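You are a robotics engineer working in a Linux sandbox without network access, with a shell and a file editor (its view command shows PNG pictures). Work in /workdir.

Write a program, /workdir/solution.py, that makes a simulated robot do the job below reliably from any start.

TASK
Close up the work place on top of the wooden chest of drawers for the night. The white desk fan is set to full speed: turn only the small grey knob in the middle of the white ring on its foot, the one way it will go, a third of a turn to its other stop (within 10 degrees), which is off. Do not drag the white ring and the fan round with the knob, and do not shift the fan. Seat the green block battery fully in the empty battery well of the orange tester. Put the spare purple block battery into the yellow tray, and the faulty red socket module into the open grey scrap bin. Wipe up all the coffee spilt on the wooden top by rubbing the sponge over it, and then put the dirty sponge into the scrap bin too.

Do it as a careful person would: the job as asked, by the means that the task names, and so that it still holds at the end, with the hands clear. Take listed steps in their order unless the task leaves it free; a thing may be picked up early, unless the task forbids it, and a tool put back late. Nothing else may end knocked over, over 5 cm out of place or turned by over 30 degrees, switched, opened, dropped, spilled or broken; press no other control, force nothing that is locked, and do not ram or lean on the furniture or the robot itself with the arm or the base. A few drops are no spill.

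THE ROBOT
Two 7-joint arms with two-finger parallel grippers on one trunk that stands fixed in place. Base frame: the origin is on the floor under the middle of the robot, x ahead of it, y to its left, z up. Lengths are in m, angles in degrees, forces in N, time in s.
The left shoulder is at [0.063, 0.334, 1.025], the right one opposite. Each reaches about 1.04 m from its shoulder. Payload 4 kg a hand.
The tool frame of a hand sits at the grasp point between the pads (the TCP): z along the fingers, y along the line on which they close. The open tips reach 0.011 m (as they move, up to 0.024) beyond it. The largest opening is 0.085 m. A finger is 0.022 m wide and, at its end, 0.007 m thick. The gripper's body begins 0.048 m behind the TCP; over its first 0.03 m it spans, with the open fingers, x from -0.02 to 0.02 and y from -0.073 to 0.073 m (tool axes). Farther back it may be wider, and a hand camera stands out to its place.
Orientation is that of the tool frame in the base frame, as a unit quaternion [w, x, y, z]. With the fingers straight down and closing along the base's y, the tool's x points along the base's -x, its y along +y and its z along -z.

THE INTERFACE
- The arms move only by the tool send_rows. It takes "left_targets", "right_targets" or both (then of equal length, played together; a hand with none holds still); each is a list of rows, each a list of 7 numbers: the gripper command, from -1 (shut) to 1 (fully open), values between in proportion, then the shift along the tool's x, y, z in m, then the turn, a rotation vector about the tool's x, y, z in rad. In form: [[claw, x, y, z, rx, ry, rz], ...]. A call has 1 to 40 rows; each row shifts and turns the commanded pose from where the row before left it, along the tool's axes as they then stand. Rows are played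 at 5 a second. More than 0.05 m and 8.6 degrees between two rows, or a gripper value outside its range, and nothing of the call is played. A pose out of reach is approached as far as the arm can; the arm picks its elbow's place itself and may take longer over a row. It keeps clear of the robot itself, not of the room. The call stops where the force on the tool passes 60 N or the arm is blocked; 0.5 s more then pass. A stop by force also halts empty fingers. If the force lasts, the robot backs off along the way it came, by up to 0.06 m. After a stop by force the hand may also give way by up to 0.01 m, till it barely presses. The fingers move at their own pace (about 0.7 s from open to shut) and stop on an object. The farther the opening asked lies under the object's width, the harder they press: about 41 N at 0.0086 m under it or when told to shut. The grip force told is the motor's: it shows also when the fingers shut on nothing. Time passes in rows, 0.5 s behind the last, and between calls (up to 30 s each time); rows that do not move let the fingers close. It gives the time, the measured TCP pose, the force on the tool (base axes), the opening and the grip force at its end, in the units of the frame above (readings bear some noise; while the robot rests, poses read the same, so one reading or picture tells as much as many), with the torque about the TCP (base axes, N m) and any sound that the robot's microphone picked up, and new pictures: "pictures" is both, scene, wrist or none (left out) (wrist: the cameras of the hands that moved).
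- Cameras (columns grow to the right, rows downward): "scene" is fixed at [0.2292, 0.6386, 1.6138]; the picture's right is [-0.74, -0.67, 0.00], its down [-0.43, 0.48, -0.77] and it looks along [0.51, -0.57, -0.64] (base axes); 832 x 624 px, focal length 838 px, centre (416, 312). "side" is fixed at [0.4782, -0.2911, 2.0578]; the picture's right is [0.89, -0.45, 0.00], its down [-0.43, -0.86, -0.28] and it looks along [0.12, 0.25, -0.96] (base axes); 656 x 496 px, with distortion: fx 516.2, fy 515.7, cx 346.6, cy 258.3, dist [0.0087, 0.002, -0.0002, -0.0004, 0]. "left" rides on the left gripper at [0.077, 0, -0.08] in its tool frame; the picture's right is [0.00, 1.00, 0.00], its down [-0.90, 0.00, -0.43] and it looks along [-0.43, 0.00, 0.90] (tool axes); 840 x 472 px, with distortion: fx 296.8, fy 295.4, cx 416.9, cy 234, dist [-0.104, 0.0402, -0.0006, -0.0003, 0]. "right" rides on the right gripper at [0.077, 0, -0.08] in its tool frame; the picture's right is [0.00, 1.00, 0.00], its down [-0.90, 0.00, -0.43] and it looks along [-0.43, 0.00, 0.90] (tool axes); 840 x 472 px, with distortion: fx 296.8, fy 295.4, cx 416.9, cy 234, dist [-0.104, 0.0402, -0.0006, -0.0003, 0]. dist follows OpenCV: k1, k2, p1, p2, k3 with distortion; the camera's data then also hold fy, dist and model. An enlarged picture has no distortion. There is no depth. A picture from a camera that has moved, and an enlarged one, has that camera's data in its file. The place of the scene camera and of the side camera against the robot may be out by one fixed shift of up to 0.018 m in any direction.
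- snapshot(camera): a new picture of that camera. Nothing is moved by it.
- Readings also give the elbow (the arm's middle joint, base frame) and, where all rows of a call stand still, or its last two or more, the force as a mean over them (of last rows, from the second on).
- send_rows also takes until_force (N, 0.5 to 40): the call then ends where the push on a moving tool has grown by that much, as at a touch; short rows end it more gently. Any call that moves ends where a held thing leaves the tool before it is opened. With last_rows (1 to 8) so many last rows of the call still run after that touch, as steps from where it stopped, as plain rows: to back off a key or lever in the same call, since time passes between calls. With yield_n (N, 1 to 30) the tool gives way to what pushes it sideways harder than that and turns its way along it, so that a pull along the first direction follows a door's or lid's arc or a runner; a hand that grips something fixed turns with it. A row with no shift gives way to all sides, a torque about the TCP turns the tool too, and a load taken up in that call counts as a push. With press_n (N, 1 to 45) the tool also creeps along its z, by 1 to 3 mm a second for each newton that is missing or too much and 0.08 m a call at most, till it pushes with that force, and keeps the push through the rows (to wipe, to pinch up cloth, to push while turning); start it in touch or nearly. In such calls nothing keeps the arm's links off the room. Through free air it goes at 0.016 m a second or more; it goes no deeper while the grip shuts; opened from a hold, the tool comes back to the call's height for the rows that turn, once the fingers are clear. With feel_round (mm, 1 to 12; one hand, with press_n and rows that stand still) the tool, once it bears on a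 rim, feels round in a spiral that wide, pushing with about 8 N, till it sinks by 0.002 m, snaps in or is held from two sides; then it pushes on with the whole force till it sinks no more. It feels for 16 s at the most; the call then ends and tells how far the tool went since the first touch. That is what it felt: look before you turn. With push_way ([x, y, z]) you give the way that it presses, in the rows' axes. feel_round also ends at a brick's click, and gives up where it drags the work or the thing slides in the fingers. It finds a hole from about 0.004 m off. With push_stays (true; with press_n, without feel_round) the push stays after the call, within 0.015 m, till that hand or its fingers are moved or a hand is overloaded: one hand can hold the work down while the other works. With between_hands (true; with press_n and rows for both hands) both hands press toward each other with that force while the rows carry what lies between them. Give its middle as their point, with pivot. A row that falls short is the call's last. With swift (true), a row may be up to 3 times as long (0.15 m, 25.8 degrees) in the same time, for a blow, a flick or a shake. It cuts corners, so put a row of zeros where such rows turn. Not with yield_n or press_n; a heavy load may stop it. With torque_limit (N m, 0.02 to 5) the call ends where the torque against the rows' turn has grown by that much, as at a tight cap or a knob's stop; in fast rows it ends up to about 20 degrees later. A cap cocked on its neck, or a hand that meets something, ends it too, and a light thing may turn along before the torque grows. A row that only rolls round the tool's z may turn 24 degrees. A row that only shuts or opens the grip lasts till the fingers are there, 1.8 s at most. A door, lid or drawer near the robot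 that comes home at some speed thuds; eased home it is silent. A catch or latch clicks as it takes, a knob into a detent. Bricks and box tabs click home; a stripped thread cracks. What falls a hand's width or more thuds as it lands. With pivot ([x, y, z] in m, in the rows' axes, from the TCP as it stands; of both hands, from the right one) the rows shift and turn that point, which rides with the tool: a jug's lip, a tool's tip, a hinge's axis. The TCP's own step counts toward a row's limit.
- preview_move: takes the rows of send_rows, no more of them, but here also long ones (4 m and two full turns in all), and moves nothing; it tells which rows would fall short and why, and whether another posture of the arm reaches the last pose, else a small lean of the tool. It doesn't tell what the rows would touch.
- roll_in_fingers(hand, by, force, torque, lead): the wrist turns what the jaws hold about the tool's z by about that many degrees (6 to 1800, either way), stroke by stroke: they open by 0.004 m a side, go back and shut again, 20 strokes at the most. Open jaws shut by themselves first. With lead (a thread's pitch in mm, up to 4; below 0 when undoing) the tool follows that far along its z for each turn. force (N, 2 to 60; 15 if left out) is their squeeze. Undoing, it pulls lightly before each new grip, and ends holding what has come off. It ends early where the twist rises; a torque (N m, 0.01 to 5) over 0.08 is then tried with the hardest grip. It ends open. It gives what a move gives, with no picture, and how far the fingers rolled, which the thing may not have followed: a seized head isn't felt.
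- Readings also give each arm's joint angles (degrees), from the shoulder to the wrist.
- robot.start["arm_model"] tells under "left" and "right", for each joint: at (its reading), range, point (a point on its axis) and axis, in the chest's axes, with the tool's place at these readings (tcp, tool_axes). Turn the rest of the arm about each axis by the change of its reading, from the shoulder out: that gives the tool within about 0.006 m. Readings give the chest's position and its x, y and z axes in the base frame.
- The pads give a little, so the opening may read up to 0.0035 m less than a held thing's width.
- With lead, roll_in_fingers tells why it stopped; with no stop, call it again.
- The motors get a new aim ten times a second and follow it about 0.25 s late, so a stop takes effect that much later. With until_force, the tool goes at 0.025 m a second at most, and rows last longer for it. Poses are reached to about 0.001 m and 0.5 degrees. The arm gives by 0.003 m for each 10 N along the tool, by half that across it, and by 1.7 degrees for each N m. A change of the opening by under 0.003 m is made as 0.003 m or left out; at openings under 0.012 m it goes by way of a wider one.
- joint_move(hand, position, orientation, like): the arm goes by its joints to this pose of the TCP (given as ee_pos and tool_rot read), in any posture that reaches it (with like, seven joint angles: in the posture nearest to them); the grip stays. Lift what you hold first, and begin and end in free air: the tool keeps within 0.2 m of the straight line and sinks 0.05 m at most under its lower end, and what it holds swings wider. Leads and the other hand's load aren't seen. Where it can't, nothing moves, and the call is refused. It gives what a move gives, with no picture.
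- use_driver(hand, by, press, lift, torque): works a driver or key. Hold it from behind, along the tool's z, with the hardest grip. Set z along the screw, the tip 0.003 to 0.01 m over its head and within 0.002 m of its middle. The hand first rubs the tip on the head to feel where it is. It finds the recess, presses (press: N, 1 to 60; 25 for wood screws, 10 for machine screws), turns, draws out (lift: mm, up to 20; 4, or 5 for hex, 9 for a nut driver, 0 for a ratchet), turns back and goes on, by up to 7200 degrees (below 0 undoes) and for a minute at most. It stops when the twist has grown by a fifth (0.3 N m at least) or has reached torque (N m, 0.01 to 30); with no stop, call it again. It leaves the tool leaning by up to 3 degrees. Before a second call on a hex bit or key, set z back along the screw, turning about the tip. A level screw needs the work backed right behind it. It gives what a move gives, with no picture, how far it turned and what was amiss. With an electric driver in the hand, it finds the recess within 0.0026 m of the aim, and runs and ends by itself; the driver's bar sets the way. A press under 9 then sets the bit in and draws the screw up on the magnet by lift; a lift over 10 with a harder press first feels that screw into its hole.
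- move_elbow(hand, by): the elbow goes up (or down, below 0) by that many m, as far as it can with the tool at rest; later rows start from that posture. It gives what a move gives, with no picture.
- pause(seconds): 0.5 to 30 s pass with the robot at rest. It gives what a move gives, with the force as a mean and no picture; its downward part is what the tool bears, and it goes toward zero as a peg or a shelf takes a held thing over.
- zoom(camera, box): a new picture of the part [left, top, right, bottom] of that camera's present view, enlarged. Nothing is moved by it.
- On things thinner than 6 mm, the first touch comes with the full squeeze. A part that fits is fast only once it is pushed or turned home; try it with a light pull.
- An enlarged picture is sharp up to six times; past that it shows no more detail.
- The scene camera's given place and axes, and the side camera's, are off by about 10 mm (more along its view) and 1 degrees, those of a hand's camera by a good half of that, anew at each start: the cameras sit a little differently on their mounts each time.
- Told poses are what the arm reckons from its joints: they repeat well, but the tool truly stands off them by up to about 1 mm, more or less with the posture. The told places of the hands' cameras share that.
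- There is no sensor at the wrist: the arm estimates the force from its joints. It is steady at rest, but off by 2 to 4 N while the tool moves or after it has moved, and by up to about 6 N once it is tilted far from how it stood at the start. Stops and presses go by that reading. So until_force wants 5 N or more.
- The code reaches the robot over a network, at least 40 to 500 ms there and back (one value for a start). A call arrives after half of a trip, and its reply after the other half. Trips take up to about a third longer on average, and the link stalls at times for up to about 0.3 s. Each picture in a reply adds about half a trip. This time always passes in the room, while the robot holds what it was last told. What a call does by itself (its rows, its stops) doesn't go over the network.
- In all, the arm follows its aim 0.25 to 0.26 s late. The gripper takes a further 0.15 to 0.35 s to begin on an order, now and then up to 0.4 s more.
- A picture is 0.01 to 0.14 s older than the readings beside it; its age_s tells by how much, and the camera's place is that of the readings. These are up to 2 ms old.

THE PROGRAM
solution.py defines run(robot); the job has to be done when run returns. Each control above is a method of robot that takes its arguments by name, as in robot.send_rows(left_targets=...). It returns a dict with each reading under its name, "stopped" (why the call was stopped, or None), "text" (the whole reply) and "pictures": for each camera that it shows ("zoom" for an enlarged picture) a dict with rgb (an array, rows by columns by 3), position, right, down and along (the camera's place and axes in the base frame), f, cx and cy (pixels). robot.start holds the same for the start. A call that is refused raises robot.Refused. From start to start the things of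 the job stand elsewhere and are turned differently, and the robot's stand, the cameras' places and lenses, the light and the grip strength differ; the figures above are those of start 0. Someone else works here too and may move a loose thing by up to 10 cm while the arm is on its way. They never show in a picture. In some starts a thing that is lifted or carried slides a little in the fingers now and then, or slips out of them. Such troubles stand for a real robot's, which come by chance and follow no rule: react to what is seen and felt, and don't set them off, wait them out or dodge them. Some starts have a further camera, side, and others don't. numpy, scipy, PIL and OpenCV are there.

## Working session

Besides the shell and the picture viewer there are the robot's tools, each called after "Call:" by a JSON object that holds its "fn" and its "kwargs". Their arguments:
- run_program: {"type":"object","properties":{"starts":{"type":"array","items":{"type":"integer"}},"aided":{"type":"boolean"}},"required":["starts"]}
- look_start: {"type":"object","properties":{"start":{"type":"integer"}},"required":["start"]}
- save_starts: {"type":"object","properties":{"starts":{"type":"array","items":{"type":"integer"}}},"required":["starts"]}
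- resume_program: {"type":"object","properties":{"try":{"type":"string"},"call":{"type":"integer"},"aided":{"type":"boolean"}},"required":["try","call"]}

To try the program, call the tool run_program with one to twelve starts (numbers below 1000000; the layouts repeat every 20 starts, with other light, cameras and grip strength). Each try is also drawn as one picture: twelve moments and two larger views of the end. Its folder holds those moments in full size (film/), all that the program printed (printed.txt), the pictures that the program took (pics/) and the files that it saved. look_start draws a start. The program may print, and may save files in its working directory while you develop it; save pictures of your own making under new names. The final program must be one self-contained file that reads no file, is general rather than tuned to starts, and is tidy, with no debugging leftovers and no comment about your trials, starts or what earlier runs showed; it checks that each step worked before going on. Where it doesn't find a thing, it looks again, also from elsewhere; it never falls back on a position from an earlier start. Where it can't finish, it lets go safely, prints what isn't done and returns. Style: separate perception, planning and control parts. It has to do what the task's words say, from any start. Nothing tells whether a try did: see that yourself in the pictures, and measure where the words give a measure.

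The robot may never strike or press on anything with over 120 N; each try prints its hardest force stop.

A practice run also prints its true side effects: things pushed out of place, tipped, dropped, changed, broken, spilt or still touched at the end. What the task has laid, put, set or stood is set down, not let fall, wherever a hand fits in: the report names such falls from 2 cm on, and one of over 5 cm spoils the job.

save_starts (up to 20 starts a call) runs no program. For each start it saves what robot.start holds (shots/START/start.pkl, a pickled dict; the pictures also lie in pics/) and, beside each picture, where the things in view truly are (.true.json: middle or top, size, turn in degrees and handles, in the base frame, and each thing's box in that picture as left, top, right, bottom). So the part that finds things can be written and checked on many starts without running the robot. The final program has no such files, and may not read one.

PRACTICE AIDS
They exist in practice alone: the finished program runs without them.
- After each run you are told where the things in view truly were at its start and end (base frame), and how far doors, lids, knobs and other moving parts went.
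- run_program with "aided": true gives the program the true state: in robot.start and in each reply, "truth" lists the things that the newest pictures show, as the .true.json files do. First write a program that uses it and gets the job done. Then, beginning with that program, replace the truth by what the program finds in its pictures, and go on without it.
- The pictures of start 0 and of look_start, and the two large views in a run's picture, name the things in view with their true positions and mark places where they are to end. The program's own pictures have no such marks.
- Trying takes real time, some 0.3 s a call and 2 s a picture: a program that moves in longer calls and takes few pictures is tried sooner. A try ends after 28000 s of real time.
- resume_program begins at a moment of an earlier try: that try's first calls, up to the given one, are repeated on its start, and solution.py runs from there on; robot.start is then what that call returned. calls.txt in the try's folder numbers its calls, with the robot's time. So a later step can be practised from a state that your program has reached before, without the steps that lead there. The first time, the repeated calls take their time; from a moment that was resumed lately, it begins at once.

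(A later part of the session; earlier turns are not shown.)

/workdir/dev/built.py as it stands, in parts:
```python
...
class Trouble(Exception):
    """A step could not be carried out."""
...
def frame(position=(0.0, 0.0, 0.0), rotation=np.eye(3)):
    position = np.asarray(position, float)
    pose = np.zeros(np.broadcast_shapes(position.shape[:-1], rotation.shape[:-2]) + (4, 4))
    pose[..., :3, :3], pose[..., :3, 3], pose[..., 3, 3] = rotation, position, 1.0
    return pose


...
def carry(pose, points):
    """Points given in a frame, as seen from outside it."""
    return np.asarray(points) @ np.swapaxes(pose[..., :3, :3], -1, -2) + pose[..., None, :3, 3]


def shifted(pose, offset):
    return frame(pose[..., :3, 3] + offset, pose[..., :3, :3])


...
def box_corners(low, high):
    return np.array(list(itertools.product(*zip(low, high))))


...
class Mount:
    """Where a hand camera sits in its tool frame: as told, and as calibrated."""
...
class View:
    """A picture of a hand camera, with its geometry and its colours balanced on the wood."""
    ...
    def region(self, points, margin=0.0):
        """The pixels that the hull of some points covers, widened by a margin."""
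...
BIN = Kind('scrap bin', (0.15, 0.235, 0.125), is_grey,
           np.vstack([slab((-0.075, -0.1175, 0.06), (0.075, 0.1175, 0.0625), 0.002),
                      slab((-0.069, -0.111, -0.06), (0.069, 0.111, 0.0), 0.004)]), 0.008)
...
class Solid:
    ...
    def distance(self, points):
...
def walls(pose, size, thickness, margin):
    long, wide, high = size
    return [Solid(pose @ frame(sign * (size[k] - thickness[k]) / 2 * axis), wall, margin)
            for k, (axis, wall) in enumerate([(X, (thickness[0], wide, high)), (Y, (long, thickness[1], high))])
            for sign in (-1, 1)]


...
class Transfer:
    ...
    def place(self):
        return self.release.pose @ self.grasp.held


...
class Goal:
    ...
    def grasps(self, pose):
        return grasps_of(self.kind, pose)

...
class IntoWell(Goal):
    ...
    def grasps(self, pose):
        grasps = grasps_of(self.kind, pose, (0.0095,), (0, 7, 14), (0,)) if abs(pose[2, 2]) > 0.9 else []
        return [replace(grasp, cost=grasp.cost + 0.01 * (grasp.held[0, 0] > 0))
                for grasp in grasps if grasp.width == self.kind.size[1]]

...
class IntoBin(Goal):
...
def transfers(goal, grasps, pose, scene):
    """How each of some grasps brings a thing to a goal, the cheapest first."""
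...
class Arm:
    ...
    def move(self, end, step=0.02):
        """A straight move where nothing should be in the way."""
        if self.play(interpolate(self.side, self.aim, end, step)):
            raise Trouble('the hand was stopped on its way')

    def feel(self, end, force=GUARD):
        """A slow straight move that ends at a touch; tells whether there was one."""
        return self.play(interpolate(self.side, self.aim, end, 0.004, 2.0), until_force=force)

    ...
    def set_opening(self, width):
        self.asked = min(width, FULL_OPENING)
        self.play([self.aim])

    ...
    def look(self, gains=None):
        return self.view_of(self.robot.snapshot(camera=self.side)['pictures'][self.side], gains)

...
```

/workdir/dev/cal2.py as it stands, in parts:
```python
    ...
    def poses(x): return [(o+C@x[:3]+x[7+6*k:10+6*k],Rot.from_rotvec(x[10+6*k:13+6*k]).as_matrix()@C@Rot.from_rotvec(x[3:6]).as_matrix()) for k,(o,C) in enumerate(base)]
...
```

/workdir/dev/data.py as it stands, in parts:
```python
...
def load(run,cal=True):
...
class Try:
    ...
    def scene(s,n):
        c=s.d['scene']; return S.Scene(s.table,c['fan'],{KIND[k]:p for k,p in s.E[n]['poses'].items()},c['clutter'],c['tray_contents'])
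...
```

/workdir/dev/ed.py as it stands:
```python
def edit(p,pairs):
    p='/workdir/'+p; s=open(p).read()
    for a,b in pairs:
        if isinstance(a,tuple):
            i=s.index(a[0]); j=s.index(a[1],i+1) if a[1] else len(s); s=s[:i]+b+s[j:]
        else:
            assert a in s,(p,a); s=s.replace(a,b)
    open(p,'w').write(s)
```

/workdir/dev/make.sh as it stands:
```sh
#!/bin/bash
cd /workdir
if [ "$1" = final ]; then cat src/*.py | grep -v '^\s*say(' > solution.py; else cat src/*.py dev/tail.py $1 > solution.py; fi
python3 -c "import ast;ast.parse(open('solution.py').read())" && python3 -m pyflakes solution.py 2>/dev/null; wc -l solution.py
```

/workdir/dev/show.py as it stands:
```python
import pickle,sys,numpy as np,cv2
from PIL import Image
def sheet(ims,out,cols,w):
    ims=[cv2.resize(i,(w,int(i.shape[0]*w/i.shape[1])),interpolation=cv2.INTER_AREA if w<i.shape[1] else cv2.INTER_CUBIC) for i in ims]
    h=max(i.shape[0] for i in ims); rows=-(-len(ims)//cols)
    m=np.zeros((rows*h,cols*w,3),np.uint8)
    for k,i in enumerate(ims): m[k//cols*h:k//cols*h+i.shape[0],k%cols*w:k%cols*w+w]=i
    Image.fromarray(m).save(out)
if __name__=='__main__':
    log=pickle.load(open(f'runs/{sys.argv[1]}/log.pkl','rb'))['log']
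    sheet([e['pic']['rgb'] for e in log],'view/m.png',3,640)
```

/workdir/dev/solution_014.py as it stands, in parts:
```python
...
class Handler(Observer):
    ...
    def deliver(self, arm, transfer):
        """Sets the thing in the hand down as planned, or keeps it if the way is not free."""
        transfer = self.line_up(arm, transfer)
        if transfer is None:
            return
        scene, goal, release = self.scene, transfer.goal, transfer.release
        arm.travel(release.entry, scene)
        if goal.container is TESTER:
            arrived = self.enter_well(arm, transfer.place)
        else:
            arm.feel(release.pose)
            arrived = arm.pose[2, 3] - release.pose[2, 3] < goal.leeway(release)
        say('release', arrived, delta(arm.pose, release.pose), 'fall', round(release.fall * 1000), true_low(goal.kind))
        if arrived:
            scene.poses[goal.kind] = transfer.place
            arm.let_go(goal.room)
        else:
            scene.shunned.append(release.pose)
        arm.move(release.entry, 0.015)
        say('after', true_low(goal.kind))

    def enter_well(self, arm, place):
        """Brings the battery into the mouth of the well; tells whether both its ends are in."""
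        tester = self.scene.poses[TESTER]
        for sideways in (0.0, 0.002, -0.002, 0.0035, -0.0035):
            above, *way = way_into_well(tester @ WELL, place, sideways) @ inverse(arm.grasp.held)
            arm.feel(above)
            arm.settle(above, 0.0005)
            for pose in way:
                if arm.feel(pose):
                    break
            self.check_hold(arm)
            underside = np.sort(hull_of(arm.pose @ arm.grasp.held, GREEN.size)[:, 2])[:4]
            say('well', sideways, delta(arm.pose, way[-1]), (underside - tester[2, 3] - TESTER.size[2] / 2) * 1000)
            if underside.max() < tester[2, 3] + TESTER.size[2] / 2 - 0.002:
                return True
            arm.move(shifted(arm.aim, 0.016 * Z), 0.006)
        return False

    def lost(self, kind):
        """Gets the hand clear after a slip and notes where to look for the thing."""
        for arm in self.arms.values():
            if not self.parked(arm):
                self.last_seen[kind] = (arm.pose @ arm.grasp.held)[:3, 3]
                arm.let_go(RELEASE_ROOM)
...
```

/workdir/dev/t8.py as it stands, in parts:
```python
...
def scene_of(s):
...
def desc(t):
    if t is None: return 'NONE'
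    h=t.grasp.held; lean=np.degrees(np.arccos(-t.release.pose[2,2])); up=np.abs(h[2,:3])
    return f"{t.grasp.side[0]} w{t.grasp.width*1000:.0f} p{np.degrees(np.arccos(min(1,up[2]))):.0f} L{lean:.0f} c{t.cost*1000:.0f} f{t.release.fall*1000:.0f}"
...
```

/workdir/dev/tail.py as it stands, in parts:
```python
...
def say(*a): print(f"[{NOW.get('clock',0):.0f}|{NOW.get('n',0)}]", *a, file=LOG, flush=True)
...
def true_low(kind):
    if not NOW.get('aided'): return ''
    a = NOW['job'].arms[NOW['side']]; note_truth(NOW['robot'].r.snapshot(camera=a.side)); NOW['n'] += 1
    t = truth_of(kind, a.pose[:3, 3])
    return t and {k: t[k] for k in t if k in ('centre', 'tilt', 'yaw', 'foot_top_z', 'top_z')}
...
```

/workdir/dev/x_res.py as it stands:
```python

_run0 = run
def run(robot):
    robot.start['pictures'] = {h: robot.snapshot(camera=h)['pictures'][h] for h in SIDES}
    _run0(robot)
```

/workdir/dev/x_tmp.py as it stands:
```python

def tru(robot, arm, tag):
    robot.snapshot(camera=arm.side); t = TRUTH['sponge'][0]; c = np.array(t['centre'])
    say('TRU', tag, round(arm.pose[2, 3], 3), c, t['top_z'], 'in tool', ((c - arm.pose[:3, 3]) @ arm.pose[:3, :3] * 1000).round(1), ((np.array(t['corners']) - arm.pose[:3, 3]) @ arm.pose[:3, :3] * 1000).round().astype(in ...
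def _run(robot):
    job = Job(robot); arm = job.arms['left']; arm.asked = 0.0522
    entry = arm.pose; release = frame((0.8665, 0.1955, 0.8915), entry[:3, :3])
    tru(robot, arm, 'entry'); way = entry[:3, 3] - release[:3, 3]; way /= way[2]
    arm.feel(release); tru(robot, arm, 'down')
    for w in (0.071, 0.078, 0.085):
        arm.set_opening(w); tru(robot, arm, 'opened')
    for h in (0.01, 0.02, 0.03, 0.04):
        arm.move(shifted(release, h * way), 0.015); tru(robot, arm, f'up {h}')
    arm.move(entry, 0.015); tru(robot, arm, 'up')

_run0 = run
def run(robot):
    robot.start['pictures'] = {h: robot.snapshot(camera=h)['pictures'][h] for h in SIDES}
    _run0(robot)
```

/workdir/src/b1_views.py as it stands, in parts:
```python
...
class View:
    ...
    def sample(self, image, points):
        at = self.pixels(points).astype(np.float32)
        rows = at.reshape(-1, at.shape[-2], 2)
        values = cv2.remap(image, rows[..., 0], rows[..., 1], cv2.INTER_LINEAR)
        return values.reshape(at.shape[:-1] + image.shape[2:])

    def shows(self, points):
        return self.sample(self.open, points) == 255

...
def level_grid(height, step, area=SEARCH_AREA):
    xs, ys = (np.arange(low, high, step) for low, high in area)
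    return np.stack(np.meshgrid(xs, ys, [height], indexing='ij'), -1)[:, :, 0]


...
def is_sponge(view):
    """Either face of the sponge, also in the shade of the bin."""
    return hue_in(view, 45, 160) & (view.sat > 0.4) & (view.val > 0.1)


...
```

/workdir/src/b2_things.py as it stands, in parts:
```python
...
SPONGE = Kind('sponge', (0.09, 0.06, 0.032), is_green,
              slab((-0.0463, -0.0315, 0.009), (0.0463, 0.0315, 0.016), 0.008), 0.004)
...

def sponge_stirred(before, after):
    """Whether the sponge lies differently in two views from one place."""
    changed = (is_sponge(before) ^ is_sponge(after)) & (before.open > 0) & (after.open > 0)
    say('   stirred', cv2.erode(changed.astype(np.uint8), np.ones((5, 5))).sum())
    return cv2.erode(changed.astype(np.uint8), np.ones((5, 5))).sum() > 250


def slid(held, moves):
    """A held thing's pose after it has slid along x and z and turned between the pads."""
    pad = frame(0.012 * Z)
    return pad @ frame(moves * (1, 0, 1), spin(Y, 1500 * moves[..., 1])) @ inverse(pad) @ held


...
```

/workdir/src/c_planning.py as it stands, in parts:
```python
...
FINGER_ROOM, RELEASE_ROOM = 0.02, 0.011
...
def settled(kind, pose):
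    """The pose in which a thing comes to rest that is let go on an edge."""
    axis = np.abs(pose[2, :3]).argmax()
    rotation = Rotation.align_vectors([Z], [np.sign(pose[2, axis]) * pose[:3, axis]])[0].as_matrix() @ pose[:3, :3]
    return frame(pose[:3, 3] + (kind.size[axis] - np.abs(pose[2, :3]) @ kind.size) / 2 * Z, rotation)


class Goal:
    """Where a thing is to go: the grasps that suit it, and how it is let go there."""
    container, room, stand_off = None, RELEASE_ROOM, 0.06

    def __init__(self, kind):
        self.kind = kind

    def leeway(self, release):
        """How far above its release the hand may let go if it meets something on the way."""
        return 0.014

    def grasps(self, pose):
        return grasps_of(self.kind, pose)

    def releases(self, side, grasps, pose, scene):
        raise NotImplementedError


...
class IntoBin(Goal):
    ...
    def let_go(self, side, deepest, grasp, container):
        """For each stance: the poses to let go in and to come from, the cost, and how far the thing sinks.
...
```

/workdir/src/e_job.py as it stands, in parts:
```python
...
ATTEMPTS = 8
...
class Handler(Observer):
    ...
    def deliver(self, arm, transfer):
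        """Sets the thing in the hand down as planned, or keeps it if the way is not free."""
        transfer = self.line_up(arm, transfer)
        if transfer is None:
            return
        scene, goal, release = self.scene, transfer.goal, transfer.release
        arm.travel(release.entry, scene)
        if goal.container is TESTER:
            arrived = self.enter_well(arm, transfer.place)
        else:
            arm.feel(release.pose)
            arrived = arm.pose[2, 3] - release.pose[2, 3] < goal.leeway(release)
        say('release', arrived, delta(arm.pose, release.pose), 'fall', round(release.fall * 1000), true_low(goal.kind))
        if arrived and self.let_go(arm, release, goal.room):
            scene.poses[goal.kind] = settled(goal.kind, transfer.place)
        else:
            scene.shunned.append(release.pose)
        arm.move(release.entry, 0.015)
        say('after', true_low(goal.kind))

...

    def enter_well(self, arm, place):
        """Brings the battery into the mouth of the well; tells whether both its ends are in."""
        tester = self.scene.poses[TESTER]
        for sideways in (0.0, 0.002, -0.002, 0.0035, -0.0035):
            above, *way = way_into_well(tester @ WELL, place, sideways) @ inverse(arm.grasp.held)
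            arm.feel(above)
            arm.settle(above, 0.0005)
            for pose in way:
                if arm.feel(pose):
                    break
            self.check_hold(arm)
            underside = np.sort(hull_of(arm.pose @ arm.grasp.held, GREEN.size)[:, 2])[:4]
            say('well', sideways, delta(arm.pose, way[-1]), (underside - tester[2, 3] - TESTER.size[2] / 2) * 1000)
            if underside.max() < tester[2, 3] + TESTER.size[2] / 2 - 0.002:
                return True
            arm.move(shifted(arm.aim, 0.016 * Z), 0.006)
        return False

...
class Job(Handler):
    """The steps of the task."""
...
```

```bash
cd /workdir/dev && cat > t33.py <<'E'
from t8 import *
def blind(t,sc):
    eye=S.carry(t.release.pose,S.CAMERA); b=sc.poses[S.BIN]
    line=np.linspace(eye,S.carry(t.place,(0,0,0.0)),40).astype(np.float32)
    return min(w.distance(line).min() for w in S.walls(b,S.BIN.size,(0.005,0.016),0.0))<0.001
for s in map(int,sys.argv[1:]):
    sc=scene_of(s); o=[]
    for k in (S.GREEN,S.PURPLE,S.MODULE): del sc.poses[k]
    sc.coffee=sc.coffee[:0]
    for room in (0.011,0.018,0.025):
        goal=S.IntoBin(S.SPONGE); goal.room=room; pose=sc.poses[S.SPONGE]
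        t=S.transfers(goal,[S.replace(g,side='left') for g in goal.grasps(pose)],pose,sc)[0]
        o.append(desc(t)+(' BLIND' if blind(t,sc) else '')+f" tilt{np.degrees(np.arccos(abs(t.place[2,2]))):.0f}")
    print(s,sc.poses[S.BIN][:2,3].round(2),' | '.join(o),flush=True)
E
time python3 t33.py $(seq 0 19); sed -n 28,135p ../src/b1_views.py
```

```text
0 [0.87 0.19] l w60 p15 L30 c11 f15 tilt25 | l w60 p15 L30 c11 f15 tilt25 | l w60 p15 L28 c13 f15 tilt14
1 [0.86 0.1 ] l w60 p30 L32 c7 f12 tilt18 | l w60 p30 L40 c9 f14 tilt27 | l w60 p30 L40 c9 f14 tilt28
2 [0.92 0.14] l w60 p15 L40 c46 f30 tilt55 | l w60 p0 L40 c46 f29 BLIND tilt40 | l w60 p0 L40 c46 f30 BLIND tilt40
3 [0.92 0.13] l w60 p15 L40 c47 f30 tilt55 | l w60 p15 L41 c47 f30 tilt56 | l w60 p15 L40 c47 f30 tilt55
4 [0.86 0.14] l w60 p15 L23 c7 f11 tilt16 | l w60 p15 L27 c7 f13 tilt21 | l w60 p15 L27 c7 f14 tilt22
5 [0.85 0.25] l w60 p15 L24 c9 f12 tilt16 | l w60 p15 L22 c9 f11 tilt11 | l w60 p15 L25 c9 f11 tilt10
6 [0.96 0.16] l w60 p45 L46 c49 f30 BLIND tilt89 | l w60 p45 L44 c50 f30 BLIND tilt89 | l w60 p45 L46 c49 f30 BLIND tilt89
7 [0.9  0.16] l w60 p0 L38 c38 f27 BLIND tilt38 | l w60 p0 L38 c41 f29 BLIND tilt38 | l w60 p0 L38 c41 f28 BLIND tilt38
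8 [0.87 0.16] l w60 p30 L34 c7 f12 tilt19 | l w60 p15 L26 c7 f12 tilt21 | l w60 p15 L28 c8 f15 tilt22
9 [0.83 0.27] l w60 p15 L17 c5 f4 tilt2 | l w60 p15 L19 c5 f5 tilt4 | l w60 p15 L17 c5 f4 tilt2
10 [0.93 0.21] l w60 p15 L40 c47 f30 tilt55 | l w60 p15 L39 c46 f30 tilt54 | l w60 p15 L39 c46 f30 tilt54
11 [0.88 0.13] l w60 p0 L33 c34 f24 tilt33 | l w60 p0 L32 c33 f24 tilt32 | l w60 p15 L32 c34 f25 tilt18
12 [0.92 0.14] l w60 p15 L40 c47 f30 tilt55 | l w60 p15 L40 c47 f30 tilt55 | l w60 p15 L40 c47 f30 tilt55
13 [0.87 0.23] l w60 p15 L28 c12 f12 tilt13 | l w60 p15 L28 c12 f13 tilt13 | l w60 p15 L28 c12 f12 tilt13
14 [0.95 0.28] l w60 p15 L42 c47 f30 tilt57 | l w60 p15 L42 c47 f30 tilt57 | l w60 p45 L45 c48 f30 BLIND tilt90
15 [0.85 0.18] l w60 p15 L28 c10 f12 tilt13 | l w60 p15 L27 c10 f11 tilt12 | l w60 p15 L26 c10 f11 tilt11
16 [0.89 0.22] l w60 p45 L20 c32 f22 tilt26 | l w60 p45 L22 c35 f24 tilt23 | l w60 p45 L21 c35 f23 tilt26
17 [0.88 0.14] l w60 p15 L32 c30 f23 tilt18 | l w60 p15 L38 c27 f22 tilt30 | l w60 p15 L33 c28 f21 tilt22
18 [0.82 0.13] l w60 p15 L19 c7 f5 tilt4 | l w60 p15 L19 c7 f5 tilt4 | l w60 p15 L19 c7 f7 tilt5
19 [0.91 0.22] l w60 p60 L25 c42 f27 tilt35 | l w60 p60 L25 c42 f25 tilt35 | l w60 p60 L25 c41 f26 tilt35
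        self.pose = self.told


class View:
    """A picture of a hand camera, with its geometry and its colours balanced on the wood."""

    def __init__(self, picture, position, mount, hidden, gains=None):
        """hidden lists convex bodies, in the tool frame, that stand in the camera's way."""
        self.rgb, self.mount = np.ascontiguousarray(picture['rgb']), mount
        self.tool = frame(position, camera_axes(picture) @ mount.told[:3, :3].T)
        self.focal = np.array([picture['f'], picture.get('fy', picture['f'])])
        self.centre = np.array([picture['cx'], picture['cy']])
        self.dist = np.array(picture.get('dist', np.zeros(5)), float)
        self.open = self._unhidden(hidden)
        self.gains = self._balance() if gains is None else gains
        self.colour = cv2.GaussianBlur(self.rgb.astype(np.float32), (0, 0), 0.6) * self.gains
        self.hue, self.sat, self.val = cv2.split(cv2.cvtColor(self.colour / 255, cv2.COLOR_RGB2HSV))

    @property
    def camera(self):
        return self.tool @ self.mount.pose

    @property
    def eye(self):
        return self.camera[:3, 3]

    def flat(self, points):
        """Points on the camera's unit image plane."""
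        local = carry(inverse(self.camera), points)
        return local[..., :2] / np.maximum(local[..., 2:], 1e-3)

    def pixels(self, points):
        flat = np.clip(self.flat(points), -30, 30)
        x, y = flat[..., 0], flat[..., 1]
        k1, k2, p1, p2, k3 = self.dist
        r2 = np.minimum(x * x + y * y, 4.0)
        scale = 1 + r2 * (k1 + r2 * (k2 + r2 * k3))
        bent = np.stack([x * scale + 2 * p1 * x * y + p2 * (r2 + 2 * x * x),
                         y * scale + 2 * p2 * x * y + p1 * (r2 + 2 * y * y)], -1)
        return bent * self.focal + self.centre

    def unbend(self, pixels):
        """Pixels on the camera's unit image plane."""
        bent = ((np.asarray(pixels, float) - self.centre) / self.focal).reshape(-1, 1, 2)
        return cv2.undistortPointsIter(bent, np.eye(3), self.dist, None, None, (3, 20, 1e-7))[:, 0]

    def onto(self, pixels, height):
        """Where the rays through pixels meet a level plane."""
        return meet_level(self.camera, self.unbend(pixels), height)

    def sample(self, image, points):
        at = self.pixels(points).astype(np.float32)
        rows = at.reshape(-1, at.shape[-2], 2)
        values = cv2.remap(image, rows[..., 0], rows[..., 1], cv2.INTER_LINEAR)
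        return values.reshape(at.shape[:-1] + image.shape[2:])

    def shows(self, points):
        return self.sample(self.open, points) == 255

    def region(self, points, margin=0.0):
        """The pixels that the hull of some points covers, widened by a margin."""
        mask = np.zeros(self.open.shape, np.uint8)
        depths = carry(inverse(self.camera), points)[:, 2]
        if (depths > 0.02).sum() > 2:
            hull = cv2.convexHull(self.flat(points[depths > 0.02]).astype(np.float32))[:, 0]
            rim = np.linspace(hull, np.roll(hull, 1, axis=0), 5).reshape(-1, 1, 2)
            rim = (rim + margin / max(depths.mean(), 0.05) * circle(1.0, 0.0, 12)[:, :2]).reshape(-1, 2)
            outline = self.pixels(carry(self.camera, np.column_stack([rim, np.ones(len(rim))])))
            cv2.fillConvexPoly(mask, cv2.convexHull(np.clip(outline, -9000, 9000).astype(np.int32)), 1)
        return mask > 0

    def without(self, hulls, margin=0.003):
        """The same view with some convex bodies blanked out."""
        view = copy.copy(self)
        view.open = self.open.copy()
        for points in hulls:
            view.open[self.region(points, margin)] = 0
        return view

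    def past(self, hidden):
        """A test of which points of the tool frame the camera shows well past some bodies."""
        clear = cv2.erode(self._unhidden(hidden), disc(12))
        return lambda points: self.sample(clear, carry(self.tool, points)) == 255

    def _unhidden(self, hidden):
        """255 where neither the picture's border nor the hand is in the way."""
        mask = np.zeros(self.rgb.shape[:2], np.uint8)
        mask[2:-2, 2:-2] = 255
        for part in hidden:
            between = np.linspace(part[:, None], part[None, :], 6).reshape(-1, 3)
            outline = np.clip(self.pixels(carry(self.tool, between)), -5000, 5000)
            cv2.fillConvexPoly(mask, cv2.convexHull(outline.astype(np.int32)), 0)
        return mask

    def _balance(self):
        points = level_grid(TABLE_GUESS, 0.008)
        rgb = self.sample(self.rgb, points)[self.shows(points)].astype(np.float32)
        red, green, blue = rgb.T
        wood = (red > 1.03 * green) & (red < 1.55 * green) & (green > 1.1 * blue) & (green < 2 * blue)
        if wood.sum() < 30:
            return np.ones(3, np.float32)
        return (WOOD / np.median(rgb[wood], axis=0)).astype(np.float32)


def hand_outline(opening):
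    """Convex parts that cover what the camera sees of its own hand, in the tool frame."""
    half, tip = opening / 2, fingertip(opening)
    pad = box_corners((-0.0125, half - 0.0015, tip - 0.04), (0.0125, half + 0.009, tip + 0.001))
real	1m2.349s
user	1m2.008s
sys	0m0.176s
```

```bash
cd /workdir/dev && python3 - <<'E'
from ed import edit
edit('src/b2_things.py',[(('def sponge_stirred','def slid('),'''def sponge_rides_along(before, after, resting):
    """Whether the sponge has moved with the camera between two views, rather than staying where it should rest."""
    points = resting + level_grid(0.0, 0.002, ((-0.16, 0.16), (-0.16, 0.16)))
    shown = before.shows(points) & after.shows(points)
    first, second = (is_sponge(view).astype(np.float32) for view in (before, after))
    riding, staying = (np.abs(before.sample(first, points) - view.sample(second, points))[shown].sum()
                       for view in (before, after))
    say('   rides', round(riding), round(staying))
    return staying > 2 * riding + 20


''')])
edit('src/c_planning.py',[('''    container, room, stand_off = None, RELEASE_ROOM, 0.06

    def __init__(self, kind):
        self.kind = kind
''','''    container, stand_off = None, 0.06

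    def __init__(self, kind):
        self.kind = kind

    @property
    def room(self):
        """How much wider than the thing the fingers open; foam that leans on a pad would catch on its tip."""
        return RELEASE_ROOM if self.kind is not SPONGE else 0.025 if self.container else 0.016
''')])
edit('src/e_job.py',[(('        if arrived and self.let_go(arm, release, goal.room):','    def enter_well'),'''        if arrived:
            arm.let_go(goal.room)
            scene.poses[goal.kind] = settled(goal.kind, transfer.place)
            if goal.kind is SPONGE:
                self.leave_sponge(arm, release.entry, transfer.place[:3, 3] + (0.016 - release.fall) * Z)
        else:
            scene.shunned.append(release.pose)
        arm.move(release.entry, 0.015)
        say('after', true_low(goal.kind))

    @staticmethod
    def leave_sponge(arm, entry, resting):
        """Rises from the sponge; if it hangs on a fingertip, the other finger strips it off low down."""
        def comes_along(end):
            arm.move(shifted(end, -0.015 * way), 0.015)
            before = arm.look()
            arm.move(end, 0.015)
            return sponge_rides_along(before, arm.look(before.gains), resting)

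        way = (entry - arm.pose)[:3, 3] / (entry - arm.pose)[2, 3]
        perch, opening = shifted(arm.pose, 0.033 * way), arm.asked
        for _ in range(ATTEMPTS):
            if not comes_along(perch) and not comes_along(entry):
                return
            say('CLINGS', true_low(SPONGE))
            arm.move(perch, 0.015)
            arm.set_opening(0.0)
            arm.set_opening(opening)
        raise Trouble('the sponge clings to a finger')

''')])
E
cd /workdir; grep -n "def level_grid" -A8 src/*.py; grep -n "def is_sponge" -A8 src/b1_views.py
cat > dev/x_k.py <<'E'

def _run(robot):
    job = Job(robot); arm = job.arms['left']; arm.asked = 0.0522; job.scene = None
    entry = arm.pose; release = frame((0.8665, 0.1955, 0.8915), entry[:3, :3])
    arm.feel(release); arm.set_opening(0.071)
    job.leave_sponge(arm, entry, np.array([0.874, 0.195, 0.872]))
    say('after', true_low(SPONGE))
E
cat dev/x_k.py dev/x_res.py > dev/x_tmp.py; dev/make.sh dev/x_tmp.py
```

```text
src/b1_views.py:148:def level_grid(height, step, area=SEARCH_AREA):
src/b1_views.py-149-    xs, ys = (np.arange(low, high, step) for low, high in area)
src/b1_views.py-150-    return np.stack(np.meshgrid(xs, ys, [height], indexing='ij'), -1)[:, :, 0]
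src/b1_views.py-151-
src/b1_views.py-152-
src/b1_views.py-153-def disc(radius):
src/b1_views.py-154-    return cv2.getStructuringElement(cv2.MORPH_ELLIPSE, (2 * radius + 1,) * 2)
src/b1_views.py-155-
src/b1_views.py-156-
270:def is_sponge(view):
271-    """Either face of the sponge, also in the shade of the bin."""
272-    return hue_in(view, 45, 160) & (view.sat > 0.4) & (view.val > 0.1)
273-
274-
275-def is_blue_green(view):
276-    return hue_in(view, 108, 185) & (view.sat > 0.2)
277-
278-
2572 solution.py
```

Call:
{"fn": "resume_program", "kwargs": {"try": "029_start220", "call": 236, "aided": true}}

```text
start 220: the program ran to its end; ended at 354 s after 25 calls; force stops 0; side effects: none; picture: runs/037_start220/film.png
truly, at the start (base frame, m): desk fan speed dial middle [0.697, -0.413, 0.887], turned to 120.0 degrees (shut 0.0, open 120.0); block battery middle [0.578, -0.325, 0.848], turned 152.0 degrees; battery well top [0.681, -0.115, 0.86], turned 180.0 degrees; block battery middle [0.761, -0.237, 0.848], turned 14.0 degrees; parts tray middle [0.84, -0.07, 0.848], turned -90.0 degrees; socket module middle [0.596, 0.055, 0.849], turned -31.0 degrees; scrap bin middle [0.868, 0.187, 0.902], turned -162.0 degrees; sponge middle [0.671, 0.314, 0.856]; tester switch middle [0.624, -0.074, 0.881], slid to 0.0 (shut 0.0, open 0.016)
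truly, at the end (base frame, m): desk fan speed dial middle [0.697, -0.413, 0.887], turned to 0.0 degrees (shut 0.0, open 120.0); block battery middle [0.679, -0.115, 0.868], turned -179.0 degrees; battery well top [0.679, -0.116, 0.86], turned 180.0 degrees; block battery middle [0.855, -0.092, 0.85], turned 45.0 degrees; parts tray middle [0.84, -0.07, 0.848], turned -90.0 degrees; socket module middle [0.901, 0.185, 0.853], turned -32.0 degrees; scrap bin middle [0.868, 0.187, 0.902], turned -162.0 degrees; sponge middle [0.881, 0.176, 0.876]; desk fan vanes middle [0.724, -0.421, 1.105], turned to 461399.1 degrees (shut 0.0, open 180.0); desk fan middle [0.764, -0.432, 1.039], turned -105.0 degrees; box screw middle [0.834, -0.069, 0.844], turned -161.0 degrees; kitchen scale middle [0.67, 0.47, 0.849], turned -90.0 degrees; kitchen scale tare button middle [0.584, 0.415, 0.859], slid to -0.0 (shut 0.0, open 0.002); tester switch middle [0.623, -0.074, 0.881], slid to 0.0 (shut 0.0, open 0.016); continuity tester middle [0.649, -0.09, 0.861], turned 180.0 degrees; top left drawer unit drawer middle [0.698, 0.294, 0.675], slid to 0.0 (shut 0.0, open 0.353)
truly, parts that move: desk fan speed dial turns from 0 (shut) to 120 (open) degrees: 120 at the start, 0 to 120 on the way, 0 at the end; tester switch slides from 0 (shut) to 16 (open) mm: 0 at the start, 0 to 0 on the way, 0 at the end; silver terminal screw turns from 0 (shut) to 720 (open) degrees: 0 at the start, 0 to 0 on the way, 0 at the end; desk fan vanes turns from 0 (shut) to 180 (open) degrees: 461399 at the start, 461399 to 461399 on the way, 461399 at the end; kitchen scale tare button slides from 0 (shut) to 2 (open) mm: -0 at the start, -0 to -0 on the way, -0 at the end; top left drawer unit drawer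 slides from 0 (shut) to 353 (open) mm: 0 at the start, 0 to 0 on the way, 0 at the end
```

```bash
cd /workdir && d=$(ls -d runs/* | tail -1); cut -c1-200 $d/log.txt
```

```text
[335|1]    . send l 37 [0.8659 0.1945 0.8901] [  6  69 -26  23  29  69 145] [-0.7, -0.6, 0.2] 0.0535 4.2 
[336|2]    . send l 1 [0.8659 0.1947 0.8899] [  6  69 -26  23  29  68 145] [-0.5, -0.5, -0.3] 0.0715 0.2 
[337|3]    . send l 2 [0.8618 0.1945 0.9062] [  6  68 -26  24  28  70 145] [0.6, -1.0, -1.4] 0.0715 0.1 
[338|5]    . send l 2 [0.8577 0.1949 0.9212] [  6  66 -26  24  28  71 145] [0.4, -0.6, -1.0] 0.0715 0.1 
[338|6]    rides 0 0
[341|7]    . send l 7 [0.8369 0.1989 1.0148] [  8  62 -26  14  27  83 148] [0.6, 0.5, -1.8] 0.0713 0.2 
[342|9]    . send l 2 [0.8337 0.1999 1.0305] [  8  62 -25  11  27  86 149] [0.3, -0.3, -0.4] 0.0715 0.1 
[342|10]    rides 764 1793
[342|11] CLINGS {'centre': [0.844, 0.204, 0.999], 'top_z': 1.027}
[345|12]    . send l 8 [0.8574 0.1954 0.9209] [  6  66 -24  24  27  70 145] [0.6, -0.7, -1.2] 0.0713 0.0 
[346|13]    . send l 1 [0.8579 0.1949 0.9208] [  7  67 -24  22  27  72 145] [0.3, -0.5, -0.5] 0.0012 16.5 
[348|14]    . send l 1 [0.8578 0.1949 0.9211] [  6  66 -24  24  27  71 145] [0.6, -0.3, -0.4] 0.0708 0.1 
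[349|15]    . send l 2 [0.8612 0.1945 0.9061] [  6  68 -24  24  27  70 145] [0.0, -0.4, -0.1] 0.0703 0.1 
[350|17]    . send l 2 [0.8577 0.195  0.9215] [  6  66 -24  23  27  71 145] [-0.5, -0.4, -0.6] 0.0708 0.0 
[350|18]    rides 0 0
[352|19]    . send l 7 [0.8366 0.1994 1.0145] [  8  62 -24  15  26  83 148] [-0.4, 0.0, -1.2] 0.0703 0.1 
[354|21]    . send l 2 [0.8328 0.1997 1.0301] [  8  62 -24  12  26  86 149] [0.1, -0.5, 0.3] 0.0708 0.0 
[354|22]    rides 711 405
[354|23] after {'centre': [0.881, 0.176, 0.876], 'top_z': 0.908}
[354|23] real 136 cpu 1
```

```bash
cd /workdir/dev && python3 - <<'E'
from data import *
d=pickle.load(open('/workdir/runs/037_start220/log.pkl','rb')); M=S.Mount(d['start'],'left')
V={e['n']:S.View({**e['pic'],'rgb':cv2.imdecode(e['pic']['rgb'],1)},e['pos'],M,e['hidden'],e['gains']) for e in d['pics']}
ims=[]
for a,b in ((8,10),(20,22)):
    ims.append(V[b].rgb); m=np.dstack([S.is_sponge(V[a])&(V[a].open>0),S.is_sponge(V[b])&(V[b].open>0),V[b].open==0]).astype(np.uint8)*255; ims.append(m)
sheet(ims,'/workdir/view/m.png',2,700)
E
```

```text
(no output)
```

View /workdir/view/m.png

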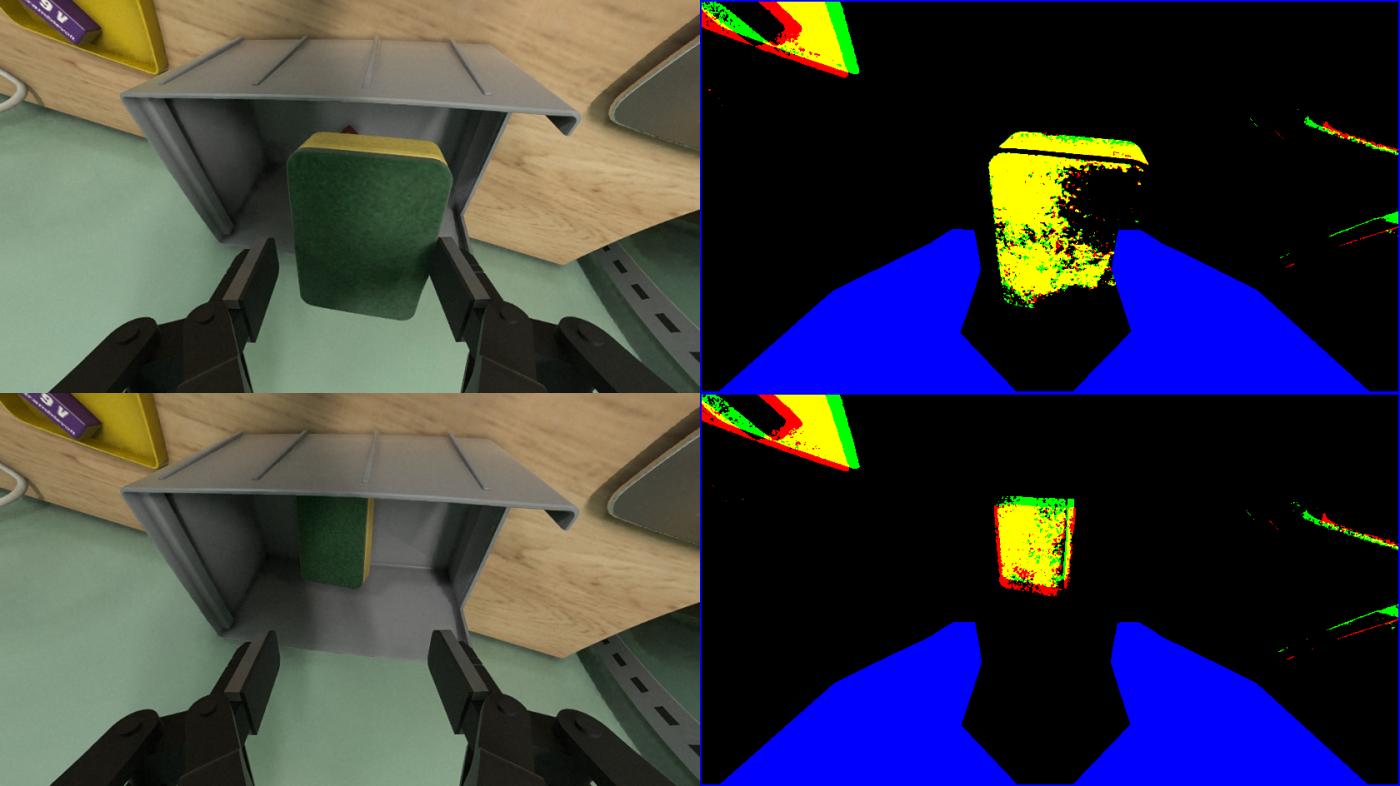

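```bash
cd /workdir/dev && python3 - <<'E'
from ed import edit
edit('src/b2_things.py',[(('def sponge_rides_along','def slid('),'''def sponge_rides_along(before, after, resting):
    """Whether the sponge has moved with the camera between two views, rather than staying where it should rest."""
    points = resting + level_grid(0.0, 0.002, ((-0.16, 0.16), (-0.16, 0.16)))
    by_fingers = before.region(carry(before.tool, box_corners((-0.06, -0.04, 0.015), (0.06, 0.04, 0.05))))
    shown = before.shows(points) & after.shows(points) & (before.sample(by_fingers.astype(np.uint8), points) > 0)
    first, second = (gaussian_filter(np.log((view.colour[..., 1] + 10) / (view.colour[..., 2] + 10)), 2.0)
                     for view in (before, after))
    riding, staying = (np.square(before.sample(first, points) - view.sample(second, points))[shown].sum()
                       for view in (before, after))
    say('   rides', shown.sum(), round(riding, 2), round(staying, 2))
    return staying > 2 * riding + 1e-4 * shown.sum()


''')])
E
python3 - <<'E'
from data import *
S.say=print
d=pickle.load(open('/workdir/runs/037_start220/log.pkl','rb')); M=S.Mount(d['start'],'left')
V={e['n']:S.View({**e['pic'],'rgb':cv2.imdecode(e['pic']['rgb'],1)},e['pos'],M,e['hidden'],e['gains']) for e in d['pics']}
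for a,b in ((4,6),(8,10),(16,18),(20,22)): print(S.sponge_rides_along(V[a],V[b],np.array([0.874, 0.195, 0.872])))
E
```

```text
   rides 6211 0.7 0.6
False
   rides 9936 1.69 88.47
True
   rides 6170 0.75 0.61
False
   rides 9911 38.57 3.6
False
```

```bash
cd /workdir && dev/make.sh && cd dev && python3 t8.py 0 6 13
```

```text
2562 solution.py
0 r w26 p0 L0 c4 f0 0s | *r r w26 p30 L30 c8 f0 1s | l w22 p0 L30 c8 f8 1s | l w60 p0 L0 c6 f0 1s | l w60 p15 L28 c13 f14 1s
6 *r r w26 p7 L7 c4 f0 0s | r w26 p30 L30 c10 f0 0s | *r l w22 p30 L38 c78 f38 1s | l w60 p12 L12 c6 f0 1s | l w60 p15 L44 c52 f30 2s
13 r w26 p0 L0 c6 f0 0s | r w26 p30 L30 c9 f0 0s | l w22 p15 L23 c8 f5 1s | l w60 p0 L0 c6 f0 0s | l w60 p15 L28 c14 f13 1s
```

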